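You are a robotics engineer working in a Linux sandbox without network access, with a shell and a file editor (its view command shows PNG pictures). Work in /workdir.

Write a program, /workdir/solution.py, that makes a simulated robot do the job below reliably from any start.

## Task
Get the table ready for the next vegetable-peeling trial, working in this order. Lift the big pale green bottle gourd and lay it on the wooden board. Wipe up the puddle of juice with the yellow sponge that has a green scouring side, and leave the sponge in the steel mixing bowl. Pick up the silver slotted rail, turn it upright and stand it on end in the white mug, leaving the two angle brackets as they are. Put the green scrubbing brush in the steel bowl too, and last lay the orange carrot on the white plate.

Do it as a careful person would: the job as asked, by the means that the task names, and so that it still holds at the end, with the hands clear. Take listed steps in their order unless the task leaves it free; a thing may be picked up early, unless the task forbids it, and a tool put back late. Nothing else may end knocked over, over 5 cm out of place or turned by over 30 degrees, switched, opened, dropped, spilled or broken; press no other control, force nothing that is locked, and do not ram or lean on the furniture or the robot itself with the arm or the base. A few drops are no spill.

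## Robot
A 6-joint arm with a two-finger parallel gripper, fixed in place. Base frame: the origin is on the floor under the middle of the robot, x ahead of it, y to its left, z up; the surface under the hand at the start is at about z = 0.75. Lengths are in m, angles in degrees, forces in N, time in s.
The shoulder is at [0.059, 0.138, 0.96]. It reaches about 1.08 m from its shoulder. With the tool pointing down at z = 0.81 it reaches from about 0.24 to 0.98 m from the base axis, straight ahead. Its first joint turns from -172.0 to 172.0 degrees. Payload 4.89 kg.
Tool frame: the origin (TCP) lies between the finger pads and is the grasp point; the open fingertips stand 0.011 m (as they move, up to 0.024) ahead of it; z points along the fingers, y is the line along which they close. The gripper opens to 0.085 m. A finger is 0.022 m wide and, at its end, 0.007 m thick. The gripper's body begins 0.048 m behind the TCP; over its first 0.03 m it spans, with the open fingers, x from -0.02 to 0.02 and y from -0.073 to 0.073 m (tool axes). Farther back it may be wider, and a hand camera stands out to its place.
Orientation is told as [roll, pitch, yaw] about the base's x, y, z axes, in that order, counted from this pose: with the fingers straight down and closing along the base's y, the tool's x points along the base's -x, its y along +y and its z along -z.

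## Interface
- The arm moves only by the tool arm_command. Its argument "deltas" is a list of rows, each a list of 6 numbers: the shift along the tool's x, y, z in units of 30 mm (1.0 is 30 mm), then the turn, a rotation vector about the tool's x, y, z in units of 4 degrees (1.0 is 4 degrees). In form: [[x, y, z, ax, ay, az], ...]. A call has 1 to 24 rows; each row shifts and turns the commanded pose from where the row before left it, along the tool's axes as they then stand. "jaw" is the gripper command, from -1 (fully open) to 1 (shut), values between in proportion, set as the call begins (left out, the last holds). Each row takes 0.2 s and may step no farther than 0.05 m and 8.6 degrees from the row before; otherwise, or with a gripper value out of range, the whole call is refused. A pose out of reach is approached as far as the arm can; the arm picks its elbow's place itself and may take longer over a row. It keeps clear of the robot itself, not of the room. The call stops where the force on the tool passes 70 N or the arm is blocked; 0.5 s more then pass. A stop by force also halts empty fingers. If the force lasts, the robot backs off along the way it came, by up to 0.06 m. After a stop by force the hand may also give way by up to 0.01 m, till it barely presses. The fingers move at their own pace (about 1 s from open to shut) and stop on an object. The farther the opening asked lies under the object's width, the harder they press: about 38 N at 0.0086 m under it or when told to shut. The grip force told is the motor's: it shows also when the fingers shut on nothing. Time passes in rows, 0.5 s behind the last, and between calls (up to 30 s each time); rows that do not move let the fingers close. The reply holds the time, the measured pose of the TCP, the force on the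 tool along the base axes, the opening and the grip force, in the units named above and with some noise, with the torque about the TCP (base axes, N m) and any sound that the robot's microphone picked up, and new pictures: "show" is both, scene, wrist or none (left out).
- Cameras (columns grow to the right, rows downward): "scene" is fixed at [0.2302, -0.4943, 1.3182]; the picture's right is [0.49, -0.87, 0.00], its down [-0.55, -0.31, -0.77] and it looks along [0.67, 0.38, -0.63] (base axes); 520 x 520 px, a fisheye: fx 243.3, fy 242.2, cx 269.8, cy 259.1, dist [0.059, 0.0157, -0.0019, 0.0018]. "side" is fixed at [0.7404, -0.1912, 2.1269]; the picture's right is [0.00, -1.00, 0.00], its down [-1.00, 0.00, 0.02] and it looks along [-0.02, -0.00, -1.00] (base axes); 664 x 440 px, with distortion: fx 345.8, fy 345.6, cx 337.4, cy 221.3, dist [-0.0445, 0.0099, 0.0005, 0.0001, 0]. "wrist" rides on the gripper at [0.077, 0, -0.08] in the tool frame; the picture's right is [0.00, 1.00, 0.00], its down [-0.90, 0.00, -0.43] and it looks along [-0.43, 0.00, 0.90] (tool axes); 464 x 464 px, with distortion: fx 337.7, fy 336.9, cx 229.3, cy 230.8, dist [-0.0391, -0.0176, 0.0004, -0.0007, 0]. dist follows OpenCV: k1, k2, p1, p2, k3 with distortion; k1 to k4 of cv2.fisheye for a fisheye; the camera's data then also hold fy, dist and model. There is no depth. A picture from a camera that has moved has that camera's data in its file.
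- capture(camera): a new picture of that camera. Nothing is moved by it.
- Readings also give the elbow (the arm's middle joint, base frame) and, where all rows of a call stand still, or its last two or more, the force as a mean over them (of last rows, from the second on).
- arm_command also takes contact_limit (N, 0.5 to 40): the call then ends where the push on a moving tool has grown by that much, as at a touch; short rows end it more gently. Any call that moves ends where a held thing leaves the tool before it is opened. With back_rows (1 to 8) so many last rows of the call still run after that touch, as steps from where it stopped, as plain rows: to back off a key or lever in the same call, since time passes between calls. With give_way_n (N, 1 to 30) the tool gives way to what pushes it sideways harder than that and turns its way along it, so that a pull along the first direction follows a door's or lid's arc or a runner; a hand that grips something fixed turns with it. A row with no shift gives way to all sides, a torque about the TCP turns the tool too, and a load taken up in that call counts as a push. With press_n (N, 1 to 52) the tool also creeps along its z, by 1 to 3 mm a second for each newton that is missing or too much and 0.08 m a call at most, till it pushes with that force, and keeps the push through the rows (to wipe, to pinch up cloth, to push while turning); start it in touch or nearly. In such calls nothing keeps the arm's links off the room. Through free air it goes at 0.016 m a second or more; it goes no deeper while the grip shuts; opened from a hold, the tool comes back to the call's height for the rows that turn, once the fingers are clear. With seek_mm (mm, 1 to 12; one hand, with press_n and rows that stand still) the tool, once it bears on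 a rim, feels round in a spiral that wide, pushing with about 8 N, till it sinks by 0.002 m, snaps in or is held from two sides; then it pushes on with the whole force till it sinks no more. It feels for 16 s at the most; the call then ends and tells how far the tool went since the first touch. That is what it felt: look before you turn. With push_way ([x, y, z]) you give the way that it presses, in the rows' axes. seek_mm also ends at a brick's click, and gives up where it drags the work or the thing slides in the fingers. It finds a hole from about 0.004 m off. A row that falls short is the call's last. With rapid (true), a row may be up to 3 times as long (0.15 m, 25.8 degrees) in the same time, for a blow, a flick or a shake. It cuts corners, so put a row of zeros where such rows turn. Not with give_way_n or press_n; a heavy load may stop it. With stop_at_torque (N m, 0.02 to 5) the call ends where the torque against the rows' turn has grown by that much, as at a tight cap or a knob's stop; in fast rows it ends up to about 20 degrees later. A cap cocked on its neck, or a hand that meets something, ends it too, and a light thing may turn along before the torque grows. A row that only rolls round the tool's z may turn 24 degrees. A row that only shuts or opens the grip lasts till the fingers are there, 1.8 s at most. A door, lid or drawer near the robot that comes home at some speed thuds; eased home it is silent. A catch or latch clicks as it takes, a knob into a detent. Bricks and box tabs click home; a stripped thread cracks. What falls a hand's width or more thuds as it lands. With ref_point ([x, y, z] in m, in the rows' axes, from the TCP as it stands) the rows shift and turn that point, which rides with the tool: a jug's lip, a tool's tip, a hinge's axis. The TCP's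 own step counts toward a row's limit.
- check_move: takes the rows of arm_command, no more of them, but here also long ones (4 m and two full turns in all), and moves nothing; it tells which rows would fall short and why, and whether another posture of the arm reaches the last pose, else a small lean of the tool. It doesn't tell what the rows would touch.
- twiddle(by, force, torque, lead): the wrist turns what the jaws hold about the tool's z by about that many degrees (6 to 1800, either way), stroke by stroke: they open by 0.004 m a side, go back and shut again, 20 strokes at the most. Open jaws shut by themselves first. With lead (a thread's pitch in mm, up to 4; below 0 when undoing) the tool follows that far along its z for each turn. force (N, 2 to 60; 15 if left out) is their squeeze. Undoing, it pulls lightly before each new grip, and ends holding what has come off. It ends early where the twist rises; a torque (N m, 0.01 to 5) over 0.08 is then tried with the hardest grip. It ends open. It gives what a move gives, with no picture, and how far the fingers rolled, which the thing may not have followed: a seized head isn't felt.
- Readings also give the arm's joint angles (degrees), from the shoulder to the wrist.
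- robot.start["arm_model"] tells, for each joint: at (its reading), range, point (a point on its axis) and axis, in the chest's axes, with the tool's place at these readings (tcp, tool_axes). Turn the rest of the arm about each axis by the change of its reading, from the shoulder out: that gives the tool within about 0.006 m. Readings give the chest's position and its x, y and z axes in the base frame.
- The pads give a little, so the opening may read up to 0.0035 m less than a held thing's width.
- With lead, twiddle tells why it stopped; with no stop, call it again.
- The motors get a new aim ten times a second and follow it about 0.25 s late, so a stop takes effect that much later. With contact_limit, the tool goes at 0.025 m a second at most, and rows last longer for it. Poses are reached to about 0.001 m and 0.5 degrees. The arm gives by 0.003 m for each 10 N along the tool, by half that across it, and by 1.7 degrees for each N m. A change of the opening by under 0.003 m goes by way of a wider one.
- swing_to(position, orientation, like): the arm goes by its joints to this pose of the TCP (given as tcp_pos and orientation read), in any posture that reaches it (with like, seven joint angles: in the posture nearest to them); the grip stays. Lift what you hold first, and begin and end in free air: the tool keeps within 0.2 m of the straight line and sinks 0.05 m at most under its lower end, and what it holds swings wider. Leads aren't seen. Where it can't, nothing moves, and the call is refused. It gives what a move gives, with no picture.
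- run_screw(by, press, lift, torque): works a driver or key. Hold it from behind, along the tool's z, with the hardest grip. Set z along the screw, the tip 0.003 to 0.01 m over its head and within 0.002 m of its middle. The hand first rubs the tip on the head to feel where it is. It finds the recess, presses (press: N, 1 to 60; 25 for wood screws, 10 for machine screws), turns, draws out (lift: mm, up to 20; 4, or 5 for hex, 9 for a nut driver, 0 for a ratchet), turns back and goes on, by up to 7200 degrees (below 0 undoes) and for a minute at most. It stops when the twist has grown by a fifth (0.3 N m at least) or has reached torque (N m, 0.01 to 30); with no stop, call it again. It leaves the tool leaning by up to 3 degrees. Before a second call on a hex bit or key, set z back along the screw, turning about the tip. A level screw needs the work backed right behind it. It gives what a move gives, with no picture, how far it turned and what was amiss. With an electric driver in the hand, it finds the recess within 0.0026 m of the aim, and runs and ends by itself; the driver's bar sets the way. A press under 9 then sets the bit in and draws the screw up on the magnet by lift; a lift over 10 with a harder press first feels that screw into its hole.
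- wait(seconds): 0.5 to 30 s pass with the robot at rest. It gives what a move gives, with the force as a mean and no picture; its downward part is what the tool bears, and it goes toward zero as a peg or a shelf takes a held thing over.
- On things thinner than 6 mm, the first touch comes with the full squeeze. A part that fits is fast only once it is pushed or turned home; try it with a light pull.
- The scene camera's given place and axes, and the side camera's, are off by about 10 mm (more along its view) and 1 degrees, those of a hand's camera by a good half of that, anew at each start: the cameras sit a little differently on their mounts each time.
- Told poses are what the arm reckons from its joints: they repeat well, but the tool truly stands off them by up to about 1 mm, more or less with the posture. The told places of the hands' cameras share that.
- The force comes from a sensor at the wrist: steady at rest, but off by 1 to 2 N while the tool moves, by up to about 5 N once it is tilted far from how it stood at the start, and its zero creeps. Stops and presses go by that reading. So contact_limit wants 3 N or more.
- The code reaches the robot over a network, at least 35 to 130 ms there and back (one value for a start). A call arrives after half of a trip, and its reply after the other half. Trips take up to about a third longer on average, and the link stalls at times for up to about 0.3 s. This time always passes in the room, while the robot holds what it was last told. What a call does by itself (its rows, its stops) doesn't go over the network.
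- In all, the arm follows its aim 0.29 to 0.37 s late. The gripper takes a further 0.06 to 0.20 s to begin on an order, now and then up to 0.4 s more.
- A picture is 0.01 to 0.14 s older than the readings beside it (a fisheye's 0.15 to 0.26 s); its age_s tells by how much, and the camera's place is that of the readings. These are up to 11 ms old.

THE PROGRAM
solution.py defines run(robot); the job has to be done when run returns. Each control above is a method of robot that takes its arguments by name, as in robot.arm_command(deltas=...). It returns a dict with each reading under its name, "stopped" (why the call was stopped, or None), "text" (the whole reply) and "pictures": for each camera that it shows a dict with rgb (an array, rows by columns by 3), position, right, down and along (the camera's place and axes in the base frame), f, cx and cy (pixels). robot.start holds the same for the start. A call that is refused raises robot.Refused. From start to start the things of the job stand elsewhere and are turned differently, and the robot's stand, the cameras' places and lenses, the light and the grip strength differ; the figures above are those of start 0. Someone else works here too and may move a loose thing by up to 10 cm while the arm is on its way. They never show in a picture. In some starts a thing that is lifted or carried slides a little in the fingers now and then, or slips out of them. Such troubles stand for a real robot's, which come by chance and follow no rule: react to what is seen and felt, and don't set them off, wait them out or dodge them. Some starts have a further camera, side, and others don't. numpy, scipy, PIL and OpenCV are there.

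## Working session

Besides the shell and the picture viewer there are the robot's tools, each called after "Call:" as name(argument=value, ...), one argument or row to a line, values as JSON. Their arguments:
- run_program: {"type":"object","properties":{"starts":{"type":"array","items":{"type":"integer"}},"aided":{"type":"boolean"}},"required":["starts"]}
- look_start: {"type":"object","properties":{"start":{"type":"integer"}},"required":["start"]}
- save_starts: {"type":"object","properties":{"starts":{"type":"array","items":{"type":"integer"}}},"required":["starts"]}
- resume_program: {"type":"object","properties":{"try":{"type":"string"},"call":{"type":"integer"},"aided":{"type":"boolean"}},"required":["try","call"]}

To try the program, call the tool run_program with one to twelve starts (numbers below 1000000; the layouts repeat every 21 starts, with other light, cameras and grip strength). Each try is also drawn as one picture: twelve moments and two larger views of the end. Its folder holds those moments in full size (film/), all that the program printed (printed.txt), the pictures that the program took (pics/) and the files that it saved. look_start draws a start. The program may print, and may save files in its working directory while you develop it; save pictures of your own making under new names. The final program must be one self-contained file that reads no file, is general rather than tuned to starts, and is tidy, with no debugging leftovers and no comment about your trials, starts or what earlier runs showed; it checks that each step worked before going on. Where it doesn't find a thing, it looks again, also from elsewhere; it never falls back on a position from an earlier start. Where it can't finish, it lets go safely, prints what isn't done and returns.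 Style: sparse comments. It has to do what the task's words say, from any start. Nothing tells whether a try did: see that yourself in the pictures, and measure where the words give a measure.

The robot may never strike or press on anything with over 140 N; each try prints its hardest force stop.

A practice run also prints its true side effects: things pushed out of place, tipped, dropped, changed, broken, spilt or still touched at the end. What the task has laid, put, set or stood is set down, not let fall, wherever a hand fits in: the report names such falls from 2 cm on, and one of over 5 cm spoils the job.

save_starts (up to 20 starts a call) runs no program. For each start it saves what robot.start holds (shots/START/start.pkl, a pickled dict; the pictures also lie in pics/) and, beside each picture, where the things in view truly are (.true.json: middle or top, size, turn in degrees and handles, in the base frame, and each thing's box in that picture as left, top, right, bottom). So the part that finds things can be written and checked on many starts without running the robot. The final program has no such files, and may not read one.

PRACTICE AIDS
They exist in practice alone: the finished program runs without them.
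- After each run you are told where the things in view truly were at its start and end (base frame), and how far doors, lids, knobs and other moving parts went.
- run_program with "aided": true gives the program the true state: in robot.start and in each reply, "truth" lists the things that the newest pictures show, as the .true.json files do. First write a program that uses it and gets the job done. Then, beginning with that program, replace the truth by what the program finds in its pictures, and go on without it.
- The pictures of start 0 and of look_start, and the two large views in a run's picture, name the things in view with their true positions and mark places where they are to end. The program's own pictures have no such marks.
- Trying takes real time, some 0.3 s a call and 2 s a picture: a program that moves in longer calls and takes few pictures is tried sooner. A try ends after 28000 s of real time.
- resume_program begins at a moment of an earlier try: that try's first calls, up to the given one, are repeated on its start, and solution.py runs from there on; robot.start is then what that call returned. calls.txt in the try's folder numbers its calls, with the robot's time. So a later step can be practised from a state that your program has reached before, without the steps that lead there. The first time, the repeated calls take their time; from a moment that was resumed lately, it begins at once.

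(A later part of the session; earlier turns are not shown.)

```bash
cd /workdir; for s in 1 6; do echo == $s; grep -A22 -m1 "stow_brush" runs/010_start$s/log.txt | cut -c1-120 | grep -B2 -A1 "TRUTH"; done; echo == 11;  grep -A45 -m1 "lay_carrot" runs/010_start11/log.txt | cut -c1-150; for s in 1 2 3 6 11 14; do echo $s; grep -h "juice left" runs/010_start$s/log.txt;  grep -h "note.*shift" runs/010_start$s/log.txt; grep -c MISSED runs/010_start$s/log.txt; done
```

```text
== 1
 83 t155.3 stow_brush/deliver/pick/jaw p[0.5082 -0.2503 0.9297] o[0 24 -77] F[-0.8 -0.7 0.4] M[0.08 -0.15 -0.04] w0.0601
 84 t157.0 stow_brush/deliver/pick/move p[0.5005 -0.2219 0.8651] o[-0 24 -76] F[-1.1 -0.5 0.2] M[0.06 -0.16 -0.04] w0.06
      TRUTH vegetable brush [0.578 -0.230 0.782] yaw -80.0 tilt 0
 85 t160.1 stow_brush/deliver/pick/feel p[0.4944 -0.1986 0.8118] o[-0 24 -76] F[-0.5 -0.2 0.4] M[0.01 -0.11 0.00] w0.060
== 6
 98 t182.2 stow_brush/deliver/pick/jaw p[0.3526 0.0676 0.9312] o[0 24 49] F[-1.2 -0.9 -0.2] M[0.11 -0.13 0.02] w0.0603 g
 99 t184.1 stow_brush/deliver/pick/move p[0.3352 0.0469 0.8662] o[0 24 49] F[-2.0 -0.6 -0.1] M[0.07 -0.21 0.07] w0.0603 
      TRUTH vegetable brush [0.348 -0.055 0.782] yaw -130.0 tilt 0
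100 t187.2 stow_brush/deliver/pick/feel p[0.3187 0.0296 0.8109] o[0 24 49] F[-1.6 -0.6 -0.4] M[0.06 -0.18 0.07] w0.0603 
== 11
101 t205.5 lay_carrot/deliver/pick/travel p[0.9833 0.0965 0.9614] o[29 3 -93] F[0.1 -0.2 0.6] M[-0.01 0.08 0.00] w0.0851 g0.1  
102 t208.9 lay_carrot/deliver/pick/travel p[0.8352 0.5293 0.9038] o[18 -11 -28] F[0.6 0.3 0.0] M[-0.04 0.10 0.01] w0.0851 g0.0  
103 snap
      sought carrot [0.8972 0.5450 0.7500] yaw 335.8 score 0.89 seen 1.00 br -0.24 shift 2.0
104 t210.7 lay_carrot/deliver/pick/jaw p[0.8353 0.5291 0.9038] o[18 -11 -28] F[0.1 0.2 -0.3] M[-0.02 0.03 -0.01] w0.0553 g0.1  
105 t212.5 lay_carrot/deliver/pick/move p[0.8551 0.5438 0.8391] o[18 -11 -28] F[0.4 0.6 0.4] M[-0.10 0.09 -0.01] w0.0553 g0.0  
106 t215.7 lay_carrot/deliver/pick/feel p[0.8749 0.5553 0.7833] o[18 -11 -28] F[0.6 0.2 0.3] M[-0.06 0.13 0.02] w0.0553 g0.0  
107 t217.3 lay_carrot/deliver/pick/jaw p[0.8750 0.5552 0.7834] o[18 -11 -28] F[0.2 0.2 0.3] M[-0.07 0.08 0.00] w0.0276 g35.5  
      TRUTH carrot [0.904 0.549 0.766] yaw 154.0 tilt 7
108 t219.4 lay_carrot/deliver/pick/move p[0.8741 0.5552 0.8327] o[18 -12 -28] F[0.6 0.4 -0.8] M[-0.05 0.11 -0.01] w0.0276 g35.6  
      TRUTH carrot [0.903 0.549 0.816] yaw 154.0 tilt 7
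109 t221.4 lay_carrot/deliver/pick/move p[0.8743 0.5552 0.8931] o[19 -11 -28] F[0.8 0.3 -1.2] M[-0.03 0.11 0.00] w0.0276 g35.5  
      TRUTH carrot [0.903 0.549 0.876] yaw 154.0 tilt 7
110 t225.5 lay_carrot/deliver/put/aim p[0.9246 -0.0192 0.9525] o[16 -10 -90] F[0.2 0.4 -0.2] M[-0.06 0.08 -0.01] w0.0276 g36.0  
      TRUTH carrot [0.932 -0.047 0.934] yaw 92.0 tilt 9
111 t229.5 lay_carrot/deliver/put/aim p[0.5263 -0.4286 0.9694] o[19 -11 -163] F[-0.9 -0.5 0.4] M[0.11 -0.14 0.06] w0.0276 g36.2  
      TRUTH carrot [0.502 -0.445 0.952] yaw 19.0 tilt 7
112 t230.5 lay_carrot/deliver/put/aim p[0.5232 -0.4285 0.9680] o[19 -12 -163] F[-1.0 -0.5 0.6] M[0.11 -0.16 0.06] w0.0276 g36.0  
      TRUTH carrot [0.498 -0.445 0.951] yaw 19.0 tilt 7
113 snap
      MISSED plate
114 t232.8 lay_carrot/deliver/put/aim p[0.3771 -0.4293 1.1031] o[8 8 176] F[0.0 0.1 -0.1] M[0.00 0.02 -0.02] w0.0276 g35.5  
      TRUTH carrot [0.356 -0.432 1.076] yaw -4.0 tilt 26
115 snap
      MISSED plate
116 t234.0 lay_carrot/deliver/put/aim p[0.3929 -0.4578 1.1025] o[8 8 176] F[-0.4 0.2 -0.2] M[-0.06 -0.03 0.01] w0.0276 g36.3  
      TRUTH carrot [0.372 -0.460 1.076] yaw -4.0 tilt 26
117 snap
      MISSED plate
118 t236.3 lay_carrot/deliver/put/aim p[0.2356 -0.3184 1.1198] o[0 -0 170] F[0.2 0.2 -0.1] M[-0.03 0.02 0.01] w0.0276 g35.7  
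      TRUTH carrot [0.211 -0.315 1.096] yaw -11.0 tilt 28
119 snap
      MISSED plate
120 t240.1 lay_carrot/deliver/put/aim p[0.6537 -0.5464 1.1029] o[9 8 -174] F[-0.3 0.1 0.5] M[-0.03 -0.01 0.02] w0.0276 g35.2  
      TRUTH carrot [0.634 -0.553 1.076] yaw 6.0 tilt 25
121 snap
      MISSED plate
122 t242.8 lay_carrot/deliver/put/aim p[0.6497 -0.2547 1.1196] o[0 0 -155] F[-0.1 -0.2 -0.2] M[0.04 -0.03 0.00] w0.0276 g35.8  
      TRUTH carrot [0.628 -0.266 1.096] yaw 24.0 tilt 27
123 snap
      MISSED plate
124 t245.2 lay_carrot/deliver/put/aim p[0.4862 -0.1144 1.1199] o[-9 -8 -144] F[-0.2 0.3 -0.5] M[-0.01 -0.05 0.02] w0.0276 g35.3  
      TRUTH carrot [0.462 -0.128 1.100] yaw 33.0 tilt 34
125 snap
      MISSED plate
126 t248.4 lay_carrot/deliver/put/aim p[0.8034 -0.3118 1.1027] o[8 8 -155] F[-0.3 0.6 -0.3] M[-0.11 -0.01 -0.01] w0.0276 g35.5  
1
      juice left 0 of 1052
0
2
      juice left 0 of 984
0
3
      juice left 0 of 1074
1
6
      juice left 0 of 1003
7
11
      juice left 0 of 1008
35
14
      juice left 0 of 1023
      note carrot [0.8060 0.6047 0.7500] yaw 237.7 score 1.00 seen 1.00 br -0.42 shift 12.3
2
```

```bash
cd /workdir; ls; wc -l src/*.py; cat src/a_motion.py
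```

```text
dev
pics
runs
shots
solution.py
src
start0
  180 src/a_motion.py
  199 src/b_camera.py
  236 src/c_shapes.py
  401 src/d_plan.py
  338 src/e_job.py
 1354 total
import copy
import itertools

import cv2
import numpy as np
from scipy import ndimage
from scipy.optimize import least_squares
from scipy.spatial.transform import Rotation

TABLE = 0.75
OPEN = 0.085
UP = np.array([0.0, 0.0, 1.0])
TOOL_DOWN = np.diag([-1.0, 1.0, -1.0])
SHOULDER = np.array([0.06, 0.0, 0.96])
UPPER_ARM, FOREARM, WRIST_SIDE, WRIST_AHEAD, HAND = 0.425, 0.392, 0.134, 0.1, 0.242
JOINT_LOW = np.array([-165.0, -85.0, 10.0, -55.0, 14.0, -172.0])
JOINT_HIGH = np.array([165.0, 105.0, 160.0, 265.0, 150.0, 172.0])
LENS = np.array([0.077, 0.0, -0.08])
GAZE = np.array([-0.429, 0.0, 0.903])


class Trouble(Exception):
    pass


# ---------------------------------------------------------------- geometry

def unit(v):
    return np.asarray(v, float) / np.linalg.norm(v)


def heading(degrees):
    return np.array([np.cos(np.radians(degrees)), np.sin(np.radians(degrees)), 0.0])


def bearing(v):
    return float(np.degrees(np.arctan2(v[1], v[0])))


def wrap(degrees, period=360.0):
    return (degrees + period / 2) % period - period / 2


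def at_height(p, z):
    return np.array([p[0], p[1], z])


def flat_distance(a, b):
    return float(np.hypot(a[0] - b[0], a[1] - b[1]))


def turn(axis, degrees):
    return Rotation.from_rotvec(unit(axis) * np.radians(degrees)).as_matrix()


def angle_between(a, b):
    return float(np.degrees(Rotation.from_matrix(a.T @ b).magnitude()))


def tool_axes(yaw, lean=0.0, toward=None):
    """Fingers down with the camera looking along yaw, then leant so that they point toward a bearing."""
    toward = yaw if toward is None else toward
    return turn(heading(toward - 90), lean) @ turn(UP, yaw) @ TOOL_DOWN


def fingertip(width):
    return 0.024 - 0.013 * (width / OPEN) ** 3


def joints_for(p, axes):
    """Elbow-up joint angles for a tool pose, or None where it is not comfortably in reach."""
    centre = p - HAND * axes[:, 2] - SHOULDER
    radius = np.hypot(centre[0], centre[1])
    if radius < WRIST_SIDE + 0.05:
        return None
    pan = bearing(centre) - np.degrees(np.arcsin(WRIST_SIDE / radius))
    out, side = heading(pan), heading(pan + 90)
    bend = np.degrees(np.arccos(np.clip(axes[:, 2] @ side, -1, 1)))
    if not JOINT_LOW[4] < bend < JOINT_HIGH[4]:
        return None
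    link = unit(np.cross(axes[:, 2], side))
    x, z = (centre - WRIST_AHEAD * link) @ out, (centre - WRIST_AHEAD * link)[2]
    cosine = (x * x + z * z - UPPER_ARM ** 2 - FOREARM ** 2) / (2 * UPPER_ARM * FOREARM)
    if abs(cosine) >= 1:
        return None
    elbow = np.arccos(cosine)
    lift = np.arctan2(x, z) - np.arctan2(FOREARM * np.sin(elbow), UPPER_ARM + FOREARM * cosine)
    pitch = lift + elbow + np.arctan2(link[2], link @ out)
    spin = np.arctan2(link @ axes[:, 1], -link @ axes[:, 0])
    q = np.array([pan, np.degrees(lift), np.degrees(elbow), np.degrees(pitch), bend, np.degrees(spin)])
    return q if np.all((q > JOINT_LOW) & (q < JOINT_HIGH)) else None


def arm_frames(q):
    """Tool place and axes for joint angles, with the wrist's three joint centres."""
    lift, elbow, pitch, bend, spin = np.radians(q[1:])
    out, side = heading(q[0]), heading(q[0] + 90)
    first = SHOULDER + UPPER_ARM * (np.sin(lift) * out + np.cos(lift) * UP)
    first = first + FOREARM * (np.sin(lift + elbow) * out + np.cos(lift + elbow) * UP)
    link = np.cos(lift + elbow - pitch) * out - np.sin(lift + elbow - pitch) * UP
    second = first + WRIST_SIDE * side
    third = second + WRIST_AHEAD * link
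    z = np.cos(bend) * side + np.sin(bend) * np.cross(side, link)
    x = -np.cos(spin) * link - np.sin(spin) * np.cross(z, link)
    return third + HAND * z, np.column_stack([x, np.cross(z, x), z]), (first, second, third)


def straight_path(p0, axes0, p1, axes1):
    swing = Rotation.from_matrix(axes0.T @ axes1).as_rotvec()
    return lambda s: (p0 + s * (p1 - p0), axes0 @ Rotation.from_rotvec(s * swing).as_matrix())


# ---------------------------------------------------------------- moving

class Arm:
    def __init__(self, robot):
        self.robot = robot
        self.read(robot.start)

    def read(self, reply):
        self.p = np.array(reply["tcp_pos"], float)
        self.axes = Rotation.from_euler("xyz", reply["orientation"], degrees=True).as_matrix() @ TOOL_DOWN
        self.q = np.delete(np.array(reply["joint angles"], float), 2)
        self.force = np.array(reply["contact_force"], float)
        self.width, self.squeeze = reply["width"], reply["grasp_force"]
        return reply["stopped"]

    def send(self, rows, **options):
        rows = [[float(v) for v in row] for row in rows]
        return self.read(self.robot.arm_command(deltas=rows, **options))

    def rows_through(self, poses):
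        rows, (p, axes) = [], poses[0]
        for p_next, axes_next in poses[1:]:
            swing = Rotation.from_matrix(axes.T @ axes_next).as_rotvec(degrees=True)
            rows.append([*(axes.T @ (p_next - p) / 0.03), *(swing / 4)])
            p, axes = p_next, axes_next
        return rows

    def follow(self, path, speed=0.22, **options):
        """Runs a path of tool poses with gentle starts and stops; returns why it stopped early, if it did."""
        marks = np.linspace(0, 1, 25)
        poses = [path(s) for s in marks]
        cost = [max(np.linalg.norm(b[0] - a[0]), angle_between(a[1], b[1]) * 0.006) + 1e-7
                for a, b in zip(poses, poses[1:])]
        done = np.concatenate([[0], np.cumsum(cost)])
        steps = done[-1] / (0.2 * speed)
        calls = int(np.ceil(steps / 21))
        count = int(np.ceil(steps / calls))
        pace = np.array([0.3, 0.7] + [1.0] * (count - 2) + [0.7, 0.3] if count > 1 else [1.0])
        for call in range(calls):
            share = (call + np.concatenate([[0], np.cumsum(pace)]) / pace.sum()) / calls
            poses = [path(s) for s in np.interp(share * done[-1], done, marks)]
            stopped = self.send(self.rows_through(poses), **options)
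            if stopped:
                return stopped
        return None

    def move(self, p, axes=None, speed=0.15, **options):
        axes = self.axes if axes is None else axes
        return self.follow(straight_path(self.p, self.axes, np.asarray(p, float), axes), speed, **options)

    def settle(self, p, axes, within=0.003):
        if np.linalg.norm(p - self.p) > within or angle_between(axes, self.axes) > within * 400:
            return self.move(p, axes)
        return None

    def feel(self, p, axes, push=2.0, unloaded=None):
        """Creeps toward a pose until something pushes back; returns that push, or None on arrival."""
        unloaded = self.force if unloaded is None else unloaded
        for _ in range(6):
            before, felt = self.p, np.linalg.norm(self.force - unloaded)
            if not self.move(p, axes, contact_limit=float(max(4.0, push - felt))):
                return None
            if np.linalg.norm(self.force - unloaded) > push or np.linalg.norm(self.p - before) < 0.0005:
                break
        return self.force - unloaded

    def jaw(self, width):
        self.send([[0] * 6], jaw=float(np.clip(1 - 2 * width / OPEN, -1, 1)))
```

```bash
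cd /workdir; cat src/b_camera.py src/c_shapes.py
```

```text
# ---------------------------------------------------------------- seeing

def disc(radius):
    return cv2.getStructuringElement(cv2.MORPH_ELLIPSE, (2 * radius + 1, 2 * radius + 1))


def grow(mask, radius):
    work = cv2.dilate if radius > 0 else cv2.erode
    return work(mask.astype(np.uint8), disc(abs(radius))).astype(bool)


def blur(image, sigma):
    return cv2.GaussianBlur(image.astype(np.float32), (0, 0), sigma)


def blobs(mask, least):
    count, labels, stats, _ = cv2.connectedComponentsWithStats(mask.astype(np.uint8))
    order = sorted(range(1, count), key=lambda k: -stats[k, cv2.CC_STAT_AREA])
    return [labels == k for k in order if stats[k, cv2.CC_STAT_AREA] >= least]


def paint(view, polygons):
    mask = np.zeros(view.shape, np.uint8)
    for polygon in polygons:
        cv2.fillConvexPoly(mask, np.round(polygon).astype(np.int32), 1)
    return mask.astype(bool)


def sample(image, pixels):
    pixels = np.asarray(pixels, np.float32)
    table = pixels.reshape(-1, pixels.shape[-2] if pixels.ndim > 1 else 1, 2)
    return cv2.remap(image.astype(np.float32), table, None, cv2.INTER_LINEAR).reshape(pixels.shape[:-1])


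def grid(centre, half, step, z):
    x, y = (np.arange(-h, h + step / 2, step) for h in np.broadcast_to(half, 2))
    x, y = np.meshgrid(centre[0] + x, centre[1] + y, indexing="ij")
    return np.dstack([x, y, np.full_like(x, z)])


class Mount:
    """What is learnt about the hand camera: its offset from the told pose, and the table's colour in it."""

    def __init__(self):
        self.error = np.zeros(6)
        self.known = False
        self.table_colour = None


class View:
    def __init__(self, picture, mount, tcp, axes, width):
        self.mount, self.tcp, self.tool, self.width = mount, tcp, axes, width
        self.told_place = np.array(picture["position"], float)
        self.told_axes = np.column_stack([picture["right"], picture["down"], picture["along"]])
        self.focus = np.array([picture["f"], picture.get("fy", picture["f"])])
        self.middle = np.array([picture["cx"], picture["cy"]])
        self.dist = np.array(picture.get("dist", np.zeros(5)), float)
        self.rgb = blur(picture["rgb"], 0.7)
        self.shape = self.rgb.shape[:2]
        self.read_colours()

    @property
    def place(self):
        return self.told_place + self.told_axes @ self.mount.error[:3]

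    @property
    def axes(self):
        return self.told_axes @ Rotation.from_rotvec(self.mount.error[3:]).as_matrix()

    def bent(self, x, y):
        k1, k2, p1, p2, k3 = self.dist
        r2 = np.minimum(x * x + y * y, 2.0)
        gain = 1 + r2 * (k1 + r2 * (k2 + r2 * k3))
        return np.stack([x * gain + 2 * p1 * x * y + p2 * (r2 + 2 * x * x),
                         y * gain + 2 * p2 * x * y + p1 * (r2 + 2 * y * y)], -1)

    def pixels(self, points):
        local = (np.asarray(points, float) - self.place) @ self.axes
        depth = np.maximum(local[..., 2], 1e-3)
        flat = np.clip(local[..., :2] / depth[..., None], -3, 3)
        return self.bent(flat[..., 0], flat[..., 1]) * self.focus + self.middle

    def rays(self, pixels):
        seen = (np.asarray(pixels, float) - self.middle) / self.focus
        flat = seen
        for _ in range(6):
            flat = flat + seen - self.bent(flat[..., 0], flat[..., 1])
        return np.concatenate([flat, np.ones_like(flat[..., :1])], -1) @ self.axes.T

    def on_plane(self, pixels, z):
        rays = self.rays(pixels)
        return self.place + rays * ((z - self.place[2]) / np.minimum(rays[..., 2], -0.02))[..., None]

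    def sees(self, points):
        return sample(self.free, self.pixels(points)) > 0.99

    def hull(self, points):
        return cv2.convexHull(self.pixels(points).astype(np.float32))[:, 0]

    def without(self, polygons, margin=4):
        view = copy.copy(self)
        view.free = self.free & ~grow(paint(self, polygons), margin)
        return view

    def fingers(self):
        mask = np.zeros(self.shape, np.uint8)
        tip = fingertip(self.width)
        spread = max(0.058 - self.width / 2, 0.03)
        for side in (-1, 1):
            for rings in (((tip, 0.0, 0.007, 0.011), (tip - 0.039, 0.0, 0.007, 0.011)),
                          ((tip - 0.008, 0.007, 0.013, 0.009), (tip - 0.04, 0.007, 0.02, 0.015)),
                          ((tip - 0.035, 0.005, 0.02, 0.019), (-0.045, 0.005 - self.width / 9, spread, 0.02))):
                corners = [[x, side * (self.width / 2 + y), z] for z, near, far, half in rings
                           for x in (-half, half) for y in (near, far)]
                pixels = self.pixels(self.tcp + np.array(corners) @ self.tool.T)
                cv2.fillConvexPoly(mask, cv2.convexHull(pixels.astype(np.int32)), 1)
        return grow(mask, 7 if self.mount.known else 26)

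    def read_colours(self):
        """Redness, blueness and brightness of each pixel as logarithms, counted from those of the table."""
        self.free = ~self.fingers()
        log = np.log(self.rgb + 6)
        colours = np.dstack([log[..., 0] - log[..., 1], log[..., 2] - log[..., 1], log[..., 1]])
        guess = self.mount.table_colour
        if guess is None:
            like = self.free & (colours[..., 0] > 0.15) & (colours[..., 0] < 0.6) & (colours[..., 1] < -0.55)
            guess = np.median(colours[like], 0) if like.sum() > 500 else np.array([0.37, -0.9, 4.8])
        for _ in range(2):
            like = self.free & np.all(np.abs(colours - guess) < [0.1, 0.2, 0.7], -1)
            if like.sum() > 4000:
                guess = np.median(colours[like], 0)
        if self.mount.table_colour is None:
            self.mount.table_colour = guess
        self.red, self.blue, self.bright = np.moveaxis(colours - guess, -1, 0).astype(np.float32)
        self.table = self.free & (np.abs(blur(self.red, 1.5)) < 0.1) & (np.abs(blur(self.blue, 1.5)) < 0.2)


def table_texture(view, points):
    pixels = view.pixels(points)
    valid = grow(sample(view.table & (view.bright > -0.6), pixels) > 0.99, -4)
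    valid &= np.linalg.norm(points - view.place, axis=-1) < 0.8
    shade = sample(view.bright, pixels) * valid
    detail = blur(shade, 1) / (blur(valid, 1) + 1e-3) - blur(shade, 4) / (blur(valid, 4) + 1e-3)
    return np.clip(detail, -0.05, 0.05) * valid, valid


def texture_shift(patch, field):
    """Offset at which a patch fits a larger field best, with a matrix that tells how sharp the fit is."""
    score = cv2.matchTemplate(field, patch, cv2.TM_CCOEFF_NORMED)
    i, j = np.unravel_index(score.argmax(), score.shape)
    if score[i, j] < 0.5 or not (0 < i < len(score) - 1 and 0 < j < len(score) - 1):
        return None
    s = score[i - 1:i + 2, j - 1:j + 2].astype(float)
    mixed = (s[0, 2] + s[2, 0] - s[0, 0] - s[2, 2]) / 4
    curve = np.array([[2 * s[1, 1] - s[0, 1] - s[2, 1], mixed], [mixed, 2 * s[1, 1] - s[1, 0] - s[1, 2]]])
    if np.linalg.eigvalsh(curve)[0] < 0.015:
        return None
    fine = np.linalg.solve(curve, [(s[2, 1] - s[0, 1]) / 2, (s[1, 2] - s[1, 0]) / 2])
    return np.array([i, j]) + fine - len(score) // 2, np.linalg.cholesky(curve)


def calibrate(mount, views):
    """Finds the camera's offset as the one under which all views agree about the table's texture."""
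    step, size, count = 0.002, 22, 0
    points = grid((0.65, -0.05), (0.45, 0.7), step, TABLE)
    for reach in (14, 4):
        maps = [table_texture(view, points) for view in views]
        edge = size + reach
        spots = [(i, j) for i in range(edge, points.shape[0] - edge, 25) for j in range(edge, points.shape[1] - edge, 25)]
        cover = [cv2.blur(valid.astype(np.float32), (2 * size + 1,) * 2) for _, valid in maps]
        pairs = []
        for a in range(len(views)):
            for b in range(a):
                found = []
                for i, j in spots:
                    if min(cover[a][i, j], cover[b][i, j]) > 0.8:
                        fit = texture_shift(maps[a][0][i - size:i + size + 1, j - size:j + size + 1],
                                            maps[b][0][i - edge:i + edge + 1, j - edge:j + edge + 1])
                        if fit:
                            found.append((points[i, j], points[i, j] + [*(fit[0] * step), 0], fit[1]))
                if found:
                    here, there, sharp = map(np.array, zip(*found))
                    pairs.append((views[a], views[a].pixels(here), views[b], views[b].pixels(there), sharp))
        count = sum(len(pair[4]) for pair in pairs)
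        if count < 30:
            break

        def misfit(error):
            mount.error = error
            gaps = [np.einsum("ni,nij->nj", (a.on_plane(pa, TABLE) - b.on_plane(pb, TABLE))[:, :2], sharp).ravel()
                    for a, pa, b, pb, sharp in pairs]
            return np.concatenate([np.concatenate(gaps) / 0.0003, error / [0.008, 0.008, 0.008, 0.015, 0.015, 0.015]])

        mount.error = least_squares(misfit, mount.error, loss="soft_l1", x_scale=0.01).x
    mount.known = count >= 30
    for view in views:
        view.read_colours()


# ---------------------------------------------------------------- the things and how they look

def ring(radius, z, x=0.0, y=0.0, count=40):
    angles = np.linspace(0, 2 * np.pi, count, endpoint=False)
    return np.column_stack([x + radius * np.cos(angles), y + radius * np.sin(angles), np.full(count, z)])


def ball(x, y, z, radius):
    return np.vstack([ring(radius * np.cos(a), z + radius * np.sin(a), x, y, 28) for a in np.radians(np.arange(-75, 76, 15))])


def slab(xs, ys, zs, corner=0.0):
    return np.vstack([ring(corner, z, x, y, 12 if corner else 1) for z in zs
                      for x in (xs[0] + corner, xs[1] - corner) for y in (ys[0] + corner, ys[1] - corner)])


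def chain(balls):
    return [np.vstack([ball(*a), ball(*b)]) for a, b in zip(balls, balls[1:])]


def lime(view):
    return np.minimum(-0.2 - view.red, 0.3 - view.blue)


def green(view):
    return np.minimum.reduce([-0.36 - view.red, view.blue - 0.08, 0.62 - view.blue])


def orange(view):
    return np.minimum(view.red - 0.25, view.bright + 1.2)


def wood(view):
    return np.minimum.reduce([view.blue - 0.2, 0.52 - view.blue, 2 * (view.red + 0.17), 4 * (0.06 - view.red), view.bright + 0.5])


def grey(view):
    return np.minimum.reduce([view.blue - 0.36, -3 * (view.red + 0.1), 3 * (view.red + 0.5)])


def white(view):
    return np.minimum(grey(view), view.bright - 0.15)


class Shape:
    """A thing as convex parts over its footing; height is the level at which its plan is matched."""

    def __init__(self, colour, parts, height, period, bright=(-2.0, 2.0), least=0.75, rim=1.0):
        self.colour, self.parts, self.height, self.period = colour, parts, height, period
        self.bright, self.least, self.rim = bright, least, rim
        self.reach = max(np.hypot(part[:, 0], part[:, 1]).max() for part in parts)
        self.top = max(part[:, 2].max() for part in parts)

    def convinces(self, fit):
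        return fit.score > self.least and self.bright[0] < fit.bright < self.bright[1]


GOURD_BALLS = np.array([[-91, 2, 49, 50.5], [-61, -2, 46.5, 50], [-31, -3, 45, 48.5], [-1, -2.6, 42, 46],
                        [29, -1.8, 41.5, 41.5], [60, -1.5, 40, 39.4], [90, 0.5, 37, 39]]) / 1000
CARROT_BALLS = np.array([[-68, 0, 16, 16], [-10, 0, 13, 13], [45, 0, 8, 8], [80, 0, 3, 3]]) / 1000
BRUSH_PLAN = np.array([[-62, 15], [-56, 20], [20, 26], [36, 24], [50, 16], [62, 3]]) / 1000
CELL = 0.002
MUG_RADIUS, MUG_HEIGHT = 0.039, 0.095
BOWL_RADIUS, BOWL_HEIGHT = 0.109, 0.1
BOWL_WALL = np.array([[0, 2], [38, 2], [60, 13], [80, 33], [95, 60], [105, 97], [110, 100]]) / 1000
BOARD_HALF, BOARD_HEIGHT = np.array([0.17, 0.12]), 0.022
PLATE_FLOOR = 0.009

RAIL_BAR = slab((-0.075, 0.075), (-0.01, 0.01), (0, 0.02))
BRACKETS = [slab((-0.0385, 0.0415), sorted((side * 0.011, side * far)), (0, z))
            for side in (-1, 1) for far, z in ((0.051, 0.004), (0.015, 0.04))]
SHAPES = {
    "gourd": Shape(lime, chain(GOURD_BALLS), 0.044, 360),
    "board": Shape(wood, [slab((-0.17, 0.17), (-0.12, 0.12), (0.018, BOARD_HEIGHT), 0.012)], BOARD_HEIGHT, 180),
    "sponge": Shape(green, [slab((-0.0475, 0.0475), (-0.0325, 0.0325), (0.026, 0.031), 0.007)], 0.03, 180, (-2.0, -0.2)),
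    "brush": Shape(green, [np.array([[x, side * y, z] for x, y in BRUSH_PLAN for side in (-1, 1) for z in (0.02, 0.031)]),
                           slab((-0.057, 0.044), (-0.013, 0.013), (0.03, 0.061), 0.012)], 0.035, 360, (-0.45, 2.0), 0.7),
    "carrot": Shape(orange, chain(CARROT_BALLS), 0.012, 360),
    "plate": Shape(white, [ring(0.114, 0.024, count=72)], 0.024, 0),
    "bowl": Shape(grey, [ring(BOWL_RADIUS, BOWL_HEIGHT - 0.001, count=72)], BOWL_HEIGHT, 0, (-2.0, 0.1), rim=0.02),
    "mug": Shape(grey, [np.vstack([ring(MUG_RADIUS, MUG_HEIGHT), ring(MUG_RADIUS - 0.002, 0.004)])], 0.05, 0),
    "rail in brackets": Shape(grey, [RAIL_BAR] + BRACKETS, 0.012, 180, least=0.58),
    "brackets": Shape(grey, BRACKETS, 0.006, 180),
    "rail": Shape(grey, [RAIL_BAR], 0.012, 180, least=0.65),
    "rail upright": Shape(grey, [slab((-0.012, 0.012), (-0.012, 0.012), (0, 0.15))], 0.15, 0),
}


class Thing:
    def __init__(self, name, p, yaw):
        self.name, self.p, self.yaw = name, np.array(p, float), yaw
        self.score = self.seen = self.bright = self.merit = 0.0

    def world(self, local):
        return self.p + np.asarray(local, float) @ turn(UP, self.yaw).T

    def local(self, points):
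        return (np.asarray(points, float) - self.p) @ turn(UP, self.yaw)


def silhouette(view, thing, spacing=4.0):
    """Points of the thing on its outline in a view, the outline's normals there, and the parts' polygons."""
    found = []
    for part in SHAPES[thing.name].parts:
        pixels = view.pixels(thing.world(part))
        order = cv2.convexHull(pixels.astype(np.float32), returnPoints=False)[:, 0]
        corners, solid = pixels[order], part[order]
        edges = np.roll(corners, -1, 0) - corners
        lengths = np.linalg.norm(edges, axis=1) + 1e-9
        normals = edges[:, ::-1] * [1, -1] / lengths[:, None]
        walked = np.concatenate([[0], np.cumsum(lengths)])
        stops = np.arange(0, walked[-1], spacing)
        k = np.searchsorted(walked, stops, side="right") - 1
        share = ((stops - walked[k]) / lengths[k])[:, None]
        found.append((solid[k] + share * (np.roll(solid, -1, 0) - solid)[k], corners[k] + share * edges[k], normals[k],
                      corners, normals))
    points, directions = [], []
    for index, (solid, pixels, normal, _, _) in enumerate(found):
        keep = np.ones(len(solid), bool)
        for other, (_, _, _, corners, normals) in enumerate(found):
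            if other != index:
                keep &= ((pixels + 0.7 * normal) @ normals.T - (corners * normals).sum(1)).max(1) > 0
        points.append(solid[keep])
        directions.append(normal[keep])
    return np.vstack(points), np.vstack(directions), [entry[3] for entry in found]


def refine(view, field, thing):
    """Slides a thing until its outline lies on the edge of its colour, and scores the match."""
    shape = SHAPES[thing.name]
    metre = view.focus[0] / np.linalg.norm(thing.p - view.place)
    for reach in (0.022, 0.014, 0.008, 0.005, 0.004, None):
        points, normals, polygons = silhouette(view, thing)
        if len(points) < 12:
            return None
        pixels = view.pixels(thing.world(points))
        offsets = np.arange(-1, 1.01, 0.05) * max(3.0, (reach or 0.003) * metre)
        lines = pixels[:, None] + offsets[:, None] * normals[:, None]
        values, free = sample(field, lines), sample(view.free, lines) > 0.99
        crossing = (values[:, :-1] > 0) & (values[:, 1:] <= 0) & free[:, :-1] & free[:, 1:]
        k = np.where(crossing, np.abs(offsets[:-1]), np.inf).argmin(1)
        rows = np.arange(len(k))
        hit = crossing[rows, k]
        if hit.sum() < 10:
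            return None
        if reach is None:
            break
        a, b = values[rows, k][hit], values[rows, k + 1][hit]
        gap = offsets[k][hit] + a / (a - b) * (offsets[1] - offsets[0])
        nudged = [Thing(thing.name, thing.p + shift, thing.yaw + swing)
                  for shift, swing in (([0.001, 0, 0], 0), ([0, 0.001, 0], 0), (0, 1.0 if shape.period else 0))]
        slope = np.column_stack([((view.pixels(n.world(points)) - pixels) * normals).sum(1)[hit] for n in nudged]
                                + [np.ones(hit.sum())])
        change = np.zeros(4)
        for _ in range(3):
            weight = 1 / (1 + ((gap - slope @ change) / (0.4 * offsets[-1])) ** 2)
            change = np.linalg.solve(slope.T @ (slope * weight[:, None]) + np.diag([0.05, 0.05, 0.05, 0.3 * len(gap)]),
                                     slope.T @ (gap * weight))
        thing = Thing(thing.name, thing.p + [change[0] / 1000, change[1] / 1000, 0], thing.yaw + change[2])
    visible = free[:, len(offsets) // 2]
    depth = cv2.distanceTransform(paint(view, polygons).astype(np.uint8), cv2.DIST_L2, 3)
    inside = (depth > 2) & view.free
    tested = inside & (depth < shape.rim * metre)
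    if tested.sum() < 20 or not visible.any():
        return None
    blends_in = (values > 0).all(1) * (shape.colour in (grey, white))
    thing.seen = visible.mean()
    thing.score = (hit + 0.4 * blends_in)[visible].mean() * (field[tested] > 0).mean() ** 2
    thing.bright = np.median(view.bright[inside])
    thing.merit = thing.score + 0.5 * thing.seen - 0.4 * np.linalg.norm(thing.p - view.place)
    return thing


def seeds(view, field, name, centre, half):
    """The few places and turns at which a thing's plan best matches its colour."""
    shape, step = SHAPES[name], 0.005
    points = grid(centre, np.add(half, shape.reach), step, centre[2] + shape.height)
    pixels = view.pixels(points)
    votes = (2 * sample(field > 0, pixels) - 1) * (sample(view.free, pixels) > 0.99)
    if (votes > 0).sum() < 15:
        return []
    size = int(shape.reach / step) + 5
    yaws = np.arange(0, shape.period or 1, 15)
    scores = []
    for yaw in yaws:
        plan = np.zeros((2 * size + 1,) * 2, np.uint8)
        for part in shape.parts:
            cells = np.round((part @ turn(UP, yaw).T)[:, 1::-1] / step).astype(np.int32) + size
            cv2.fillConvexPoly(plan, cv2.convexHull(cells), 1)
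        rim = grow(plan, 3) & (plan == 0)
        kernel = (plan / plan.sum() - rim / rim.sum()).astype(np.float32)
        scores.append(cv2.filter2D(votes, -1, kernel, borderType=cv2.BORDER_CONSTANT))
    best, turned = np.max(scores, 0), np.argmax(scores, 0)
    found = []
    for _ in range(4):
        i, j = np.unravel_index(best.argmax(), best.shape)
        if best[i, j] < 0.55:
            break
        for flip in (0, 180) if shape.period == 360 else (0,):
            found.append(Thing(name, at_height(points[i, j], centre[2]), float(yaws[turned[i, j]] + flip)))
        best[np.linalg.norm(points - points[i, j], axis=-1) < max(0.04, 0.6 * shape.reach)] = 0
    return found


def solid(name):
    """Convex parts that hold all of a thing, down to its footing."""
    if name == "bowl":
        return [np.vstack([ring(radius + 0.003, z) for radius, z in BOWL_WALL])]
    if name in ("board", "sponge", "brush"):
        return [np.vstack([part, part * [1, 1, 0]]) for part in SHAPES[name].parts]
    return SHAPES[name].parts


def shadows(view, things):
    parts = [thing.world(part) for thing in things for part in solid(thing.name)]
    return [view.hull(part) for part in parts if ((part - view.place) @ view.axes[:, 2]).min() > 0.01]


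def juice(view, centre, half, things):
    """Patches of juice on the table as arrays of points, largest first, and the points that were in sight."""
    points = grid(centre, half, CELL, TABLE + 0.001)
    pixels = view.pixels(points)
    clear = sample(view.without(shadows(view, things), 2).free, pixels) > 0.99
    red, blue, bright = (sample(blur(layer, 1), pixels) for layer in (view.red, view.blue, view.bright))
    dry = clear & (sample(view.table, pixels) > 0.5)
    if dry.sum() < 200:
        return [], points[clear]
    tint = red + 0.25 * blue
    tint -= np.median(tint[dry])
    wet = clear & (tint > 0.07) & (red < 0.22) & (blue < 0.3) & (bright < -0.05) & (bright > -0.9)
    glint = clear & (blue > 0.22) & (red > -0.3) & (bright > -0.3)
    wet = grow(grow(wet, -1), 1)
    wet = ndimage.binary_propagation(wet, mask=wet | (glint & grow(wet, 8)))
    return [points[ndimage.binary_fill_holes(patch)] for patch in blobs(wet, 6)], points[clear]
```

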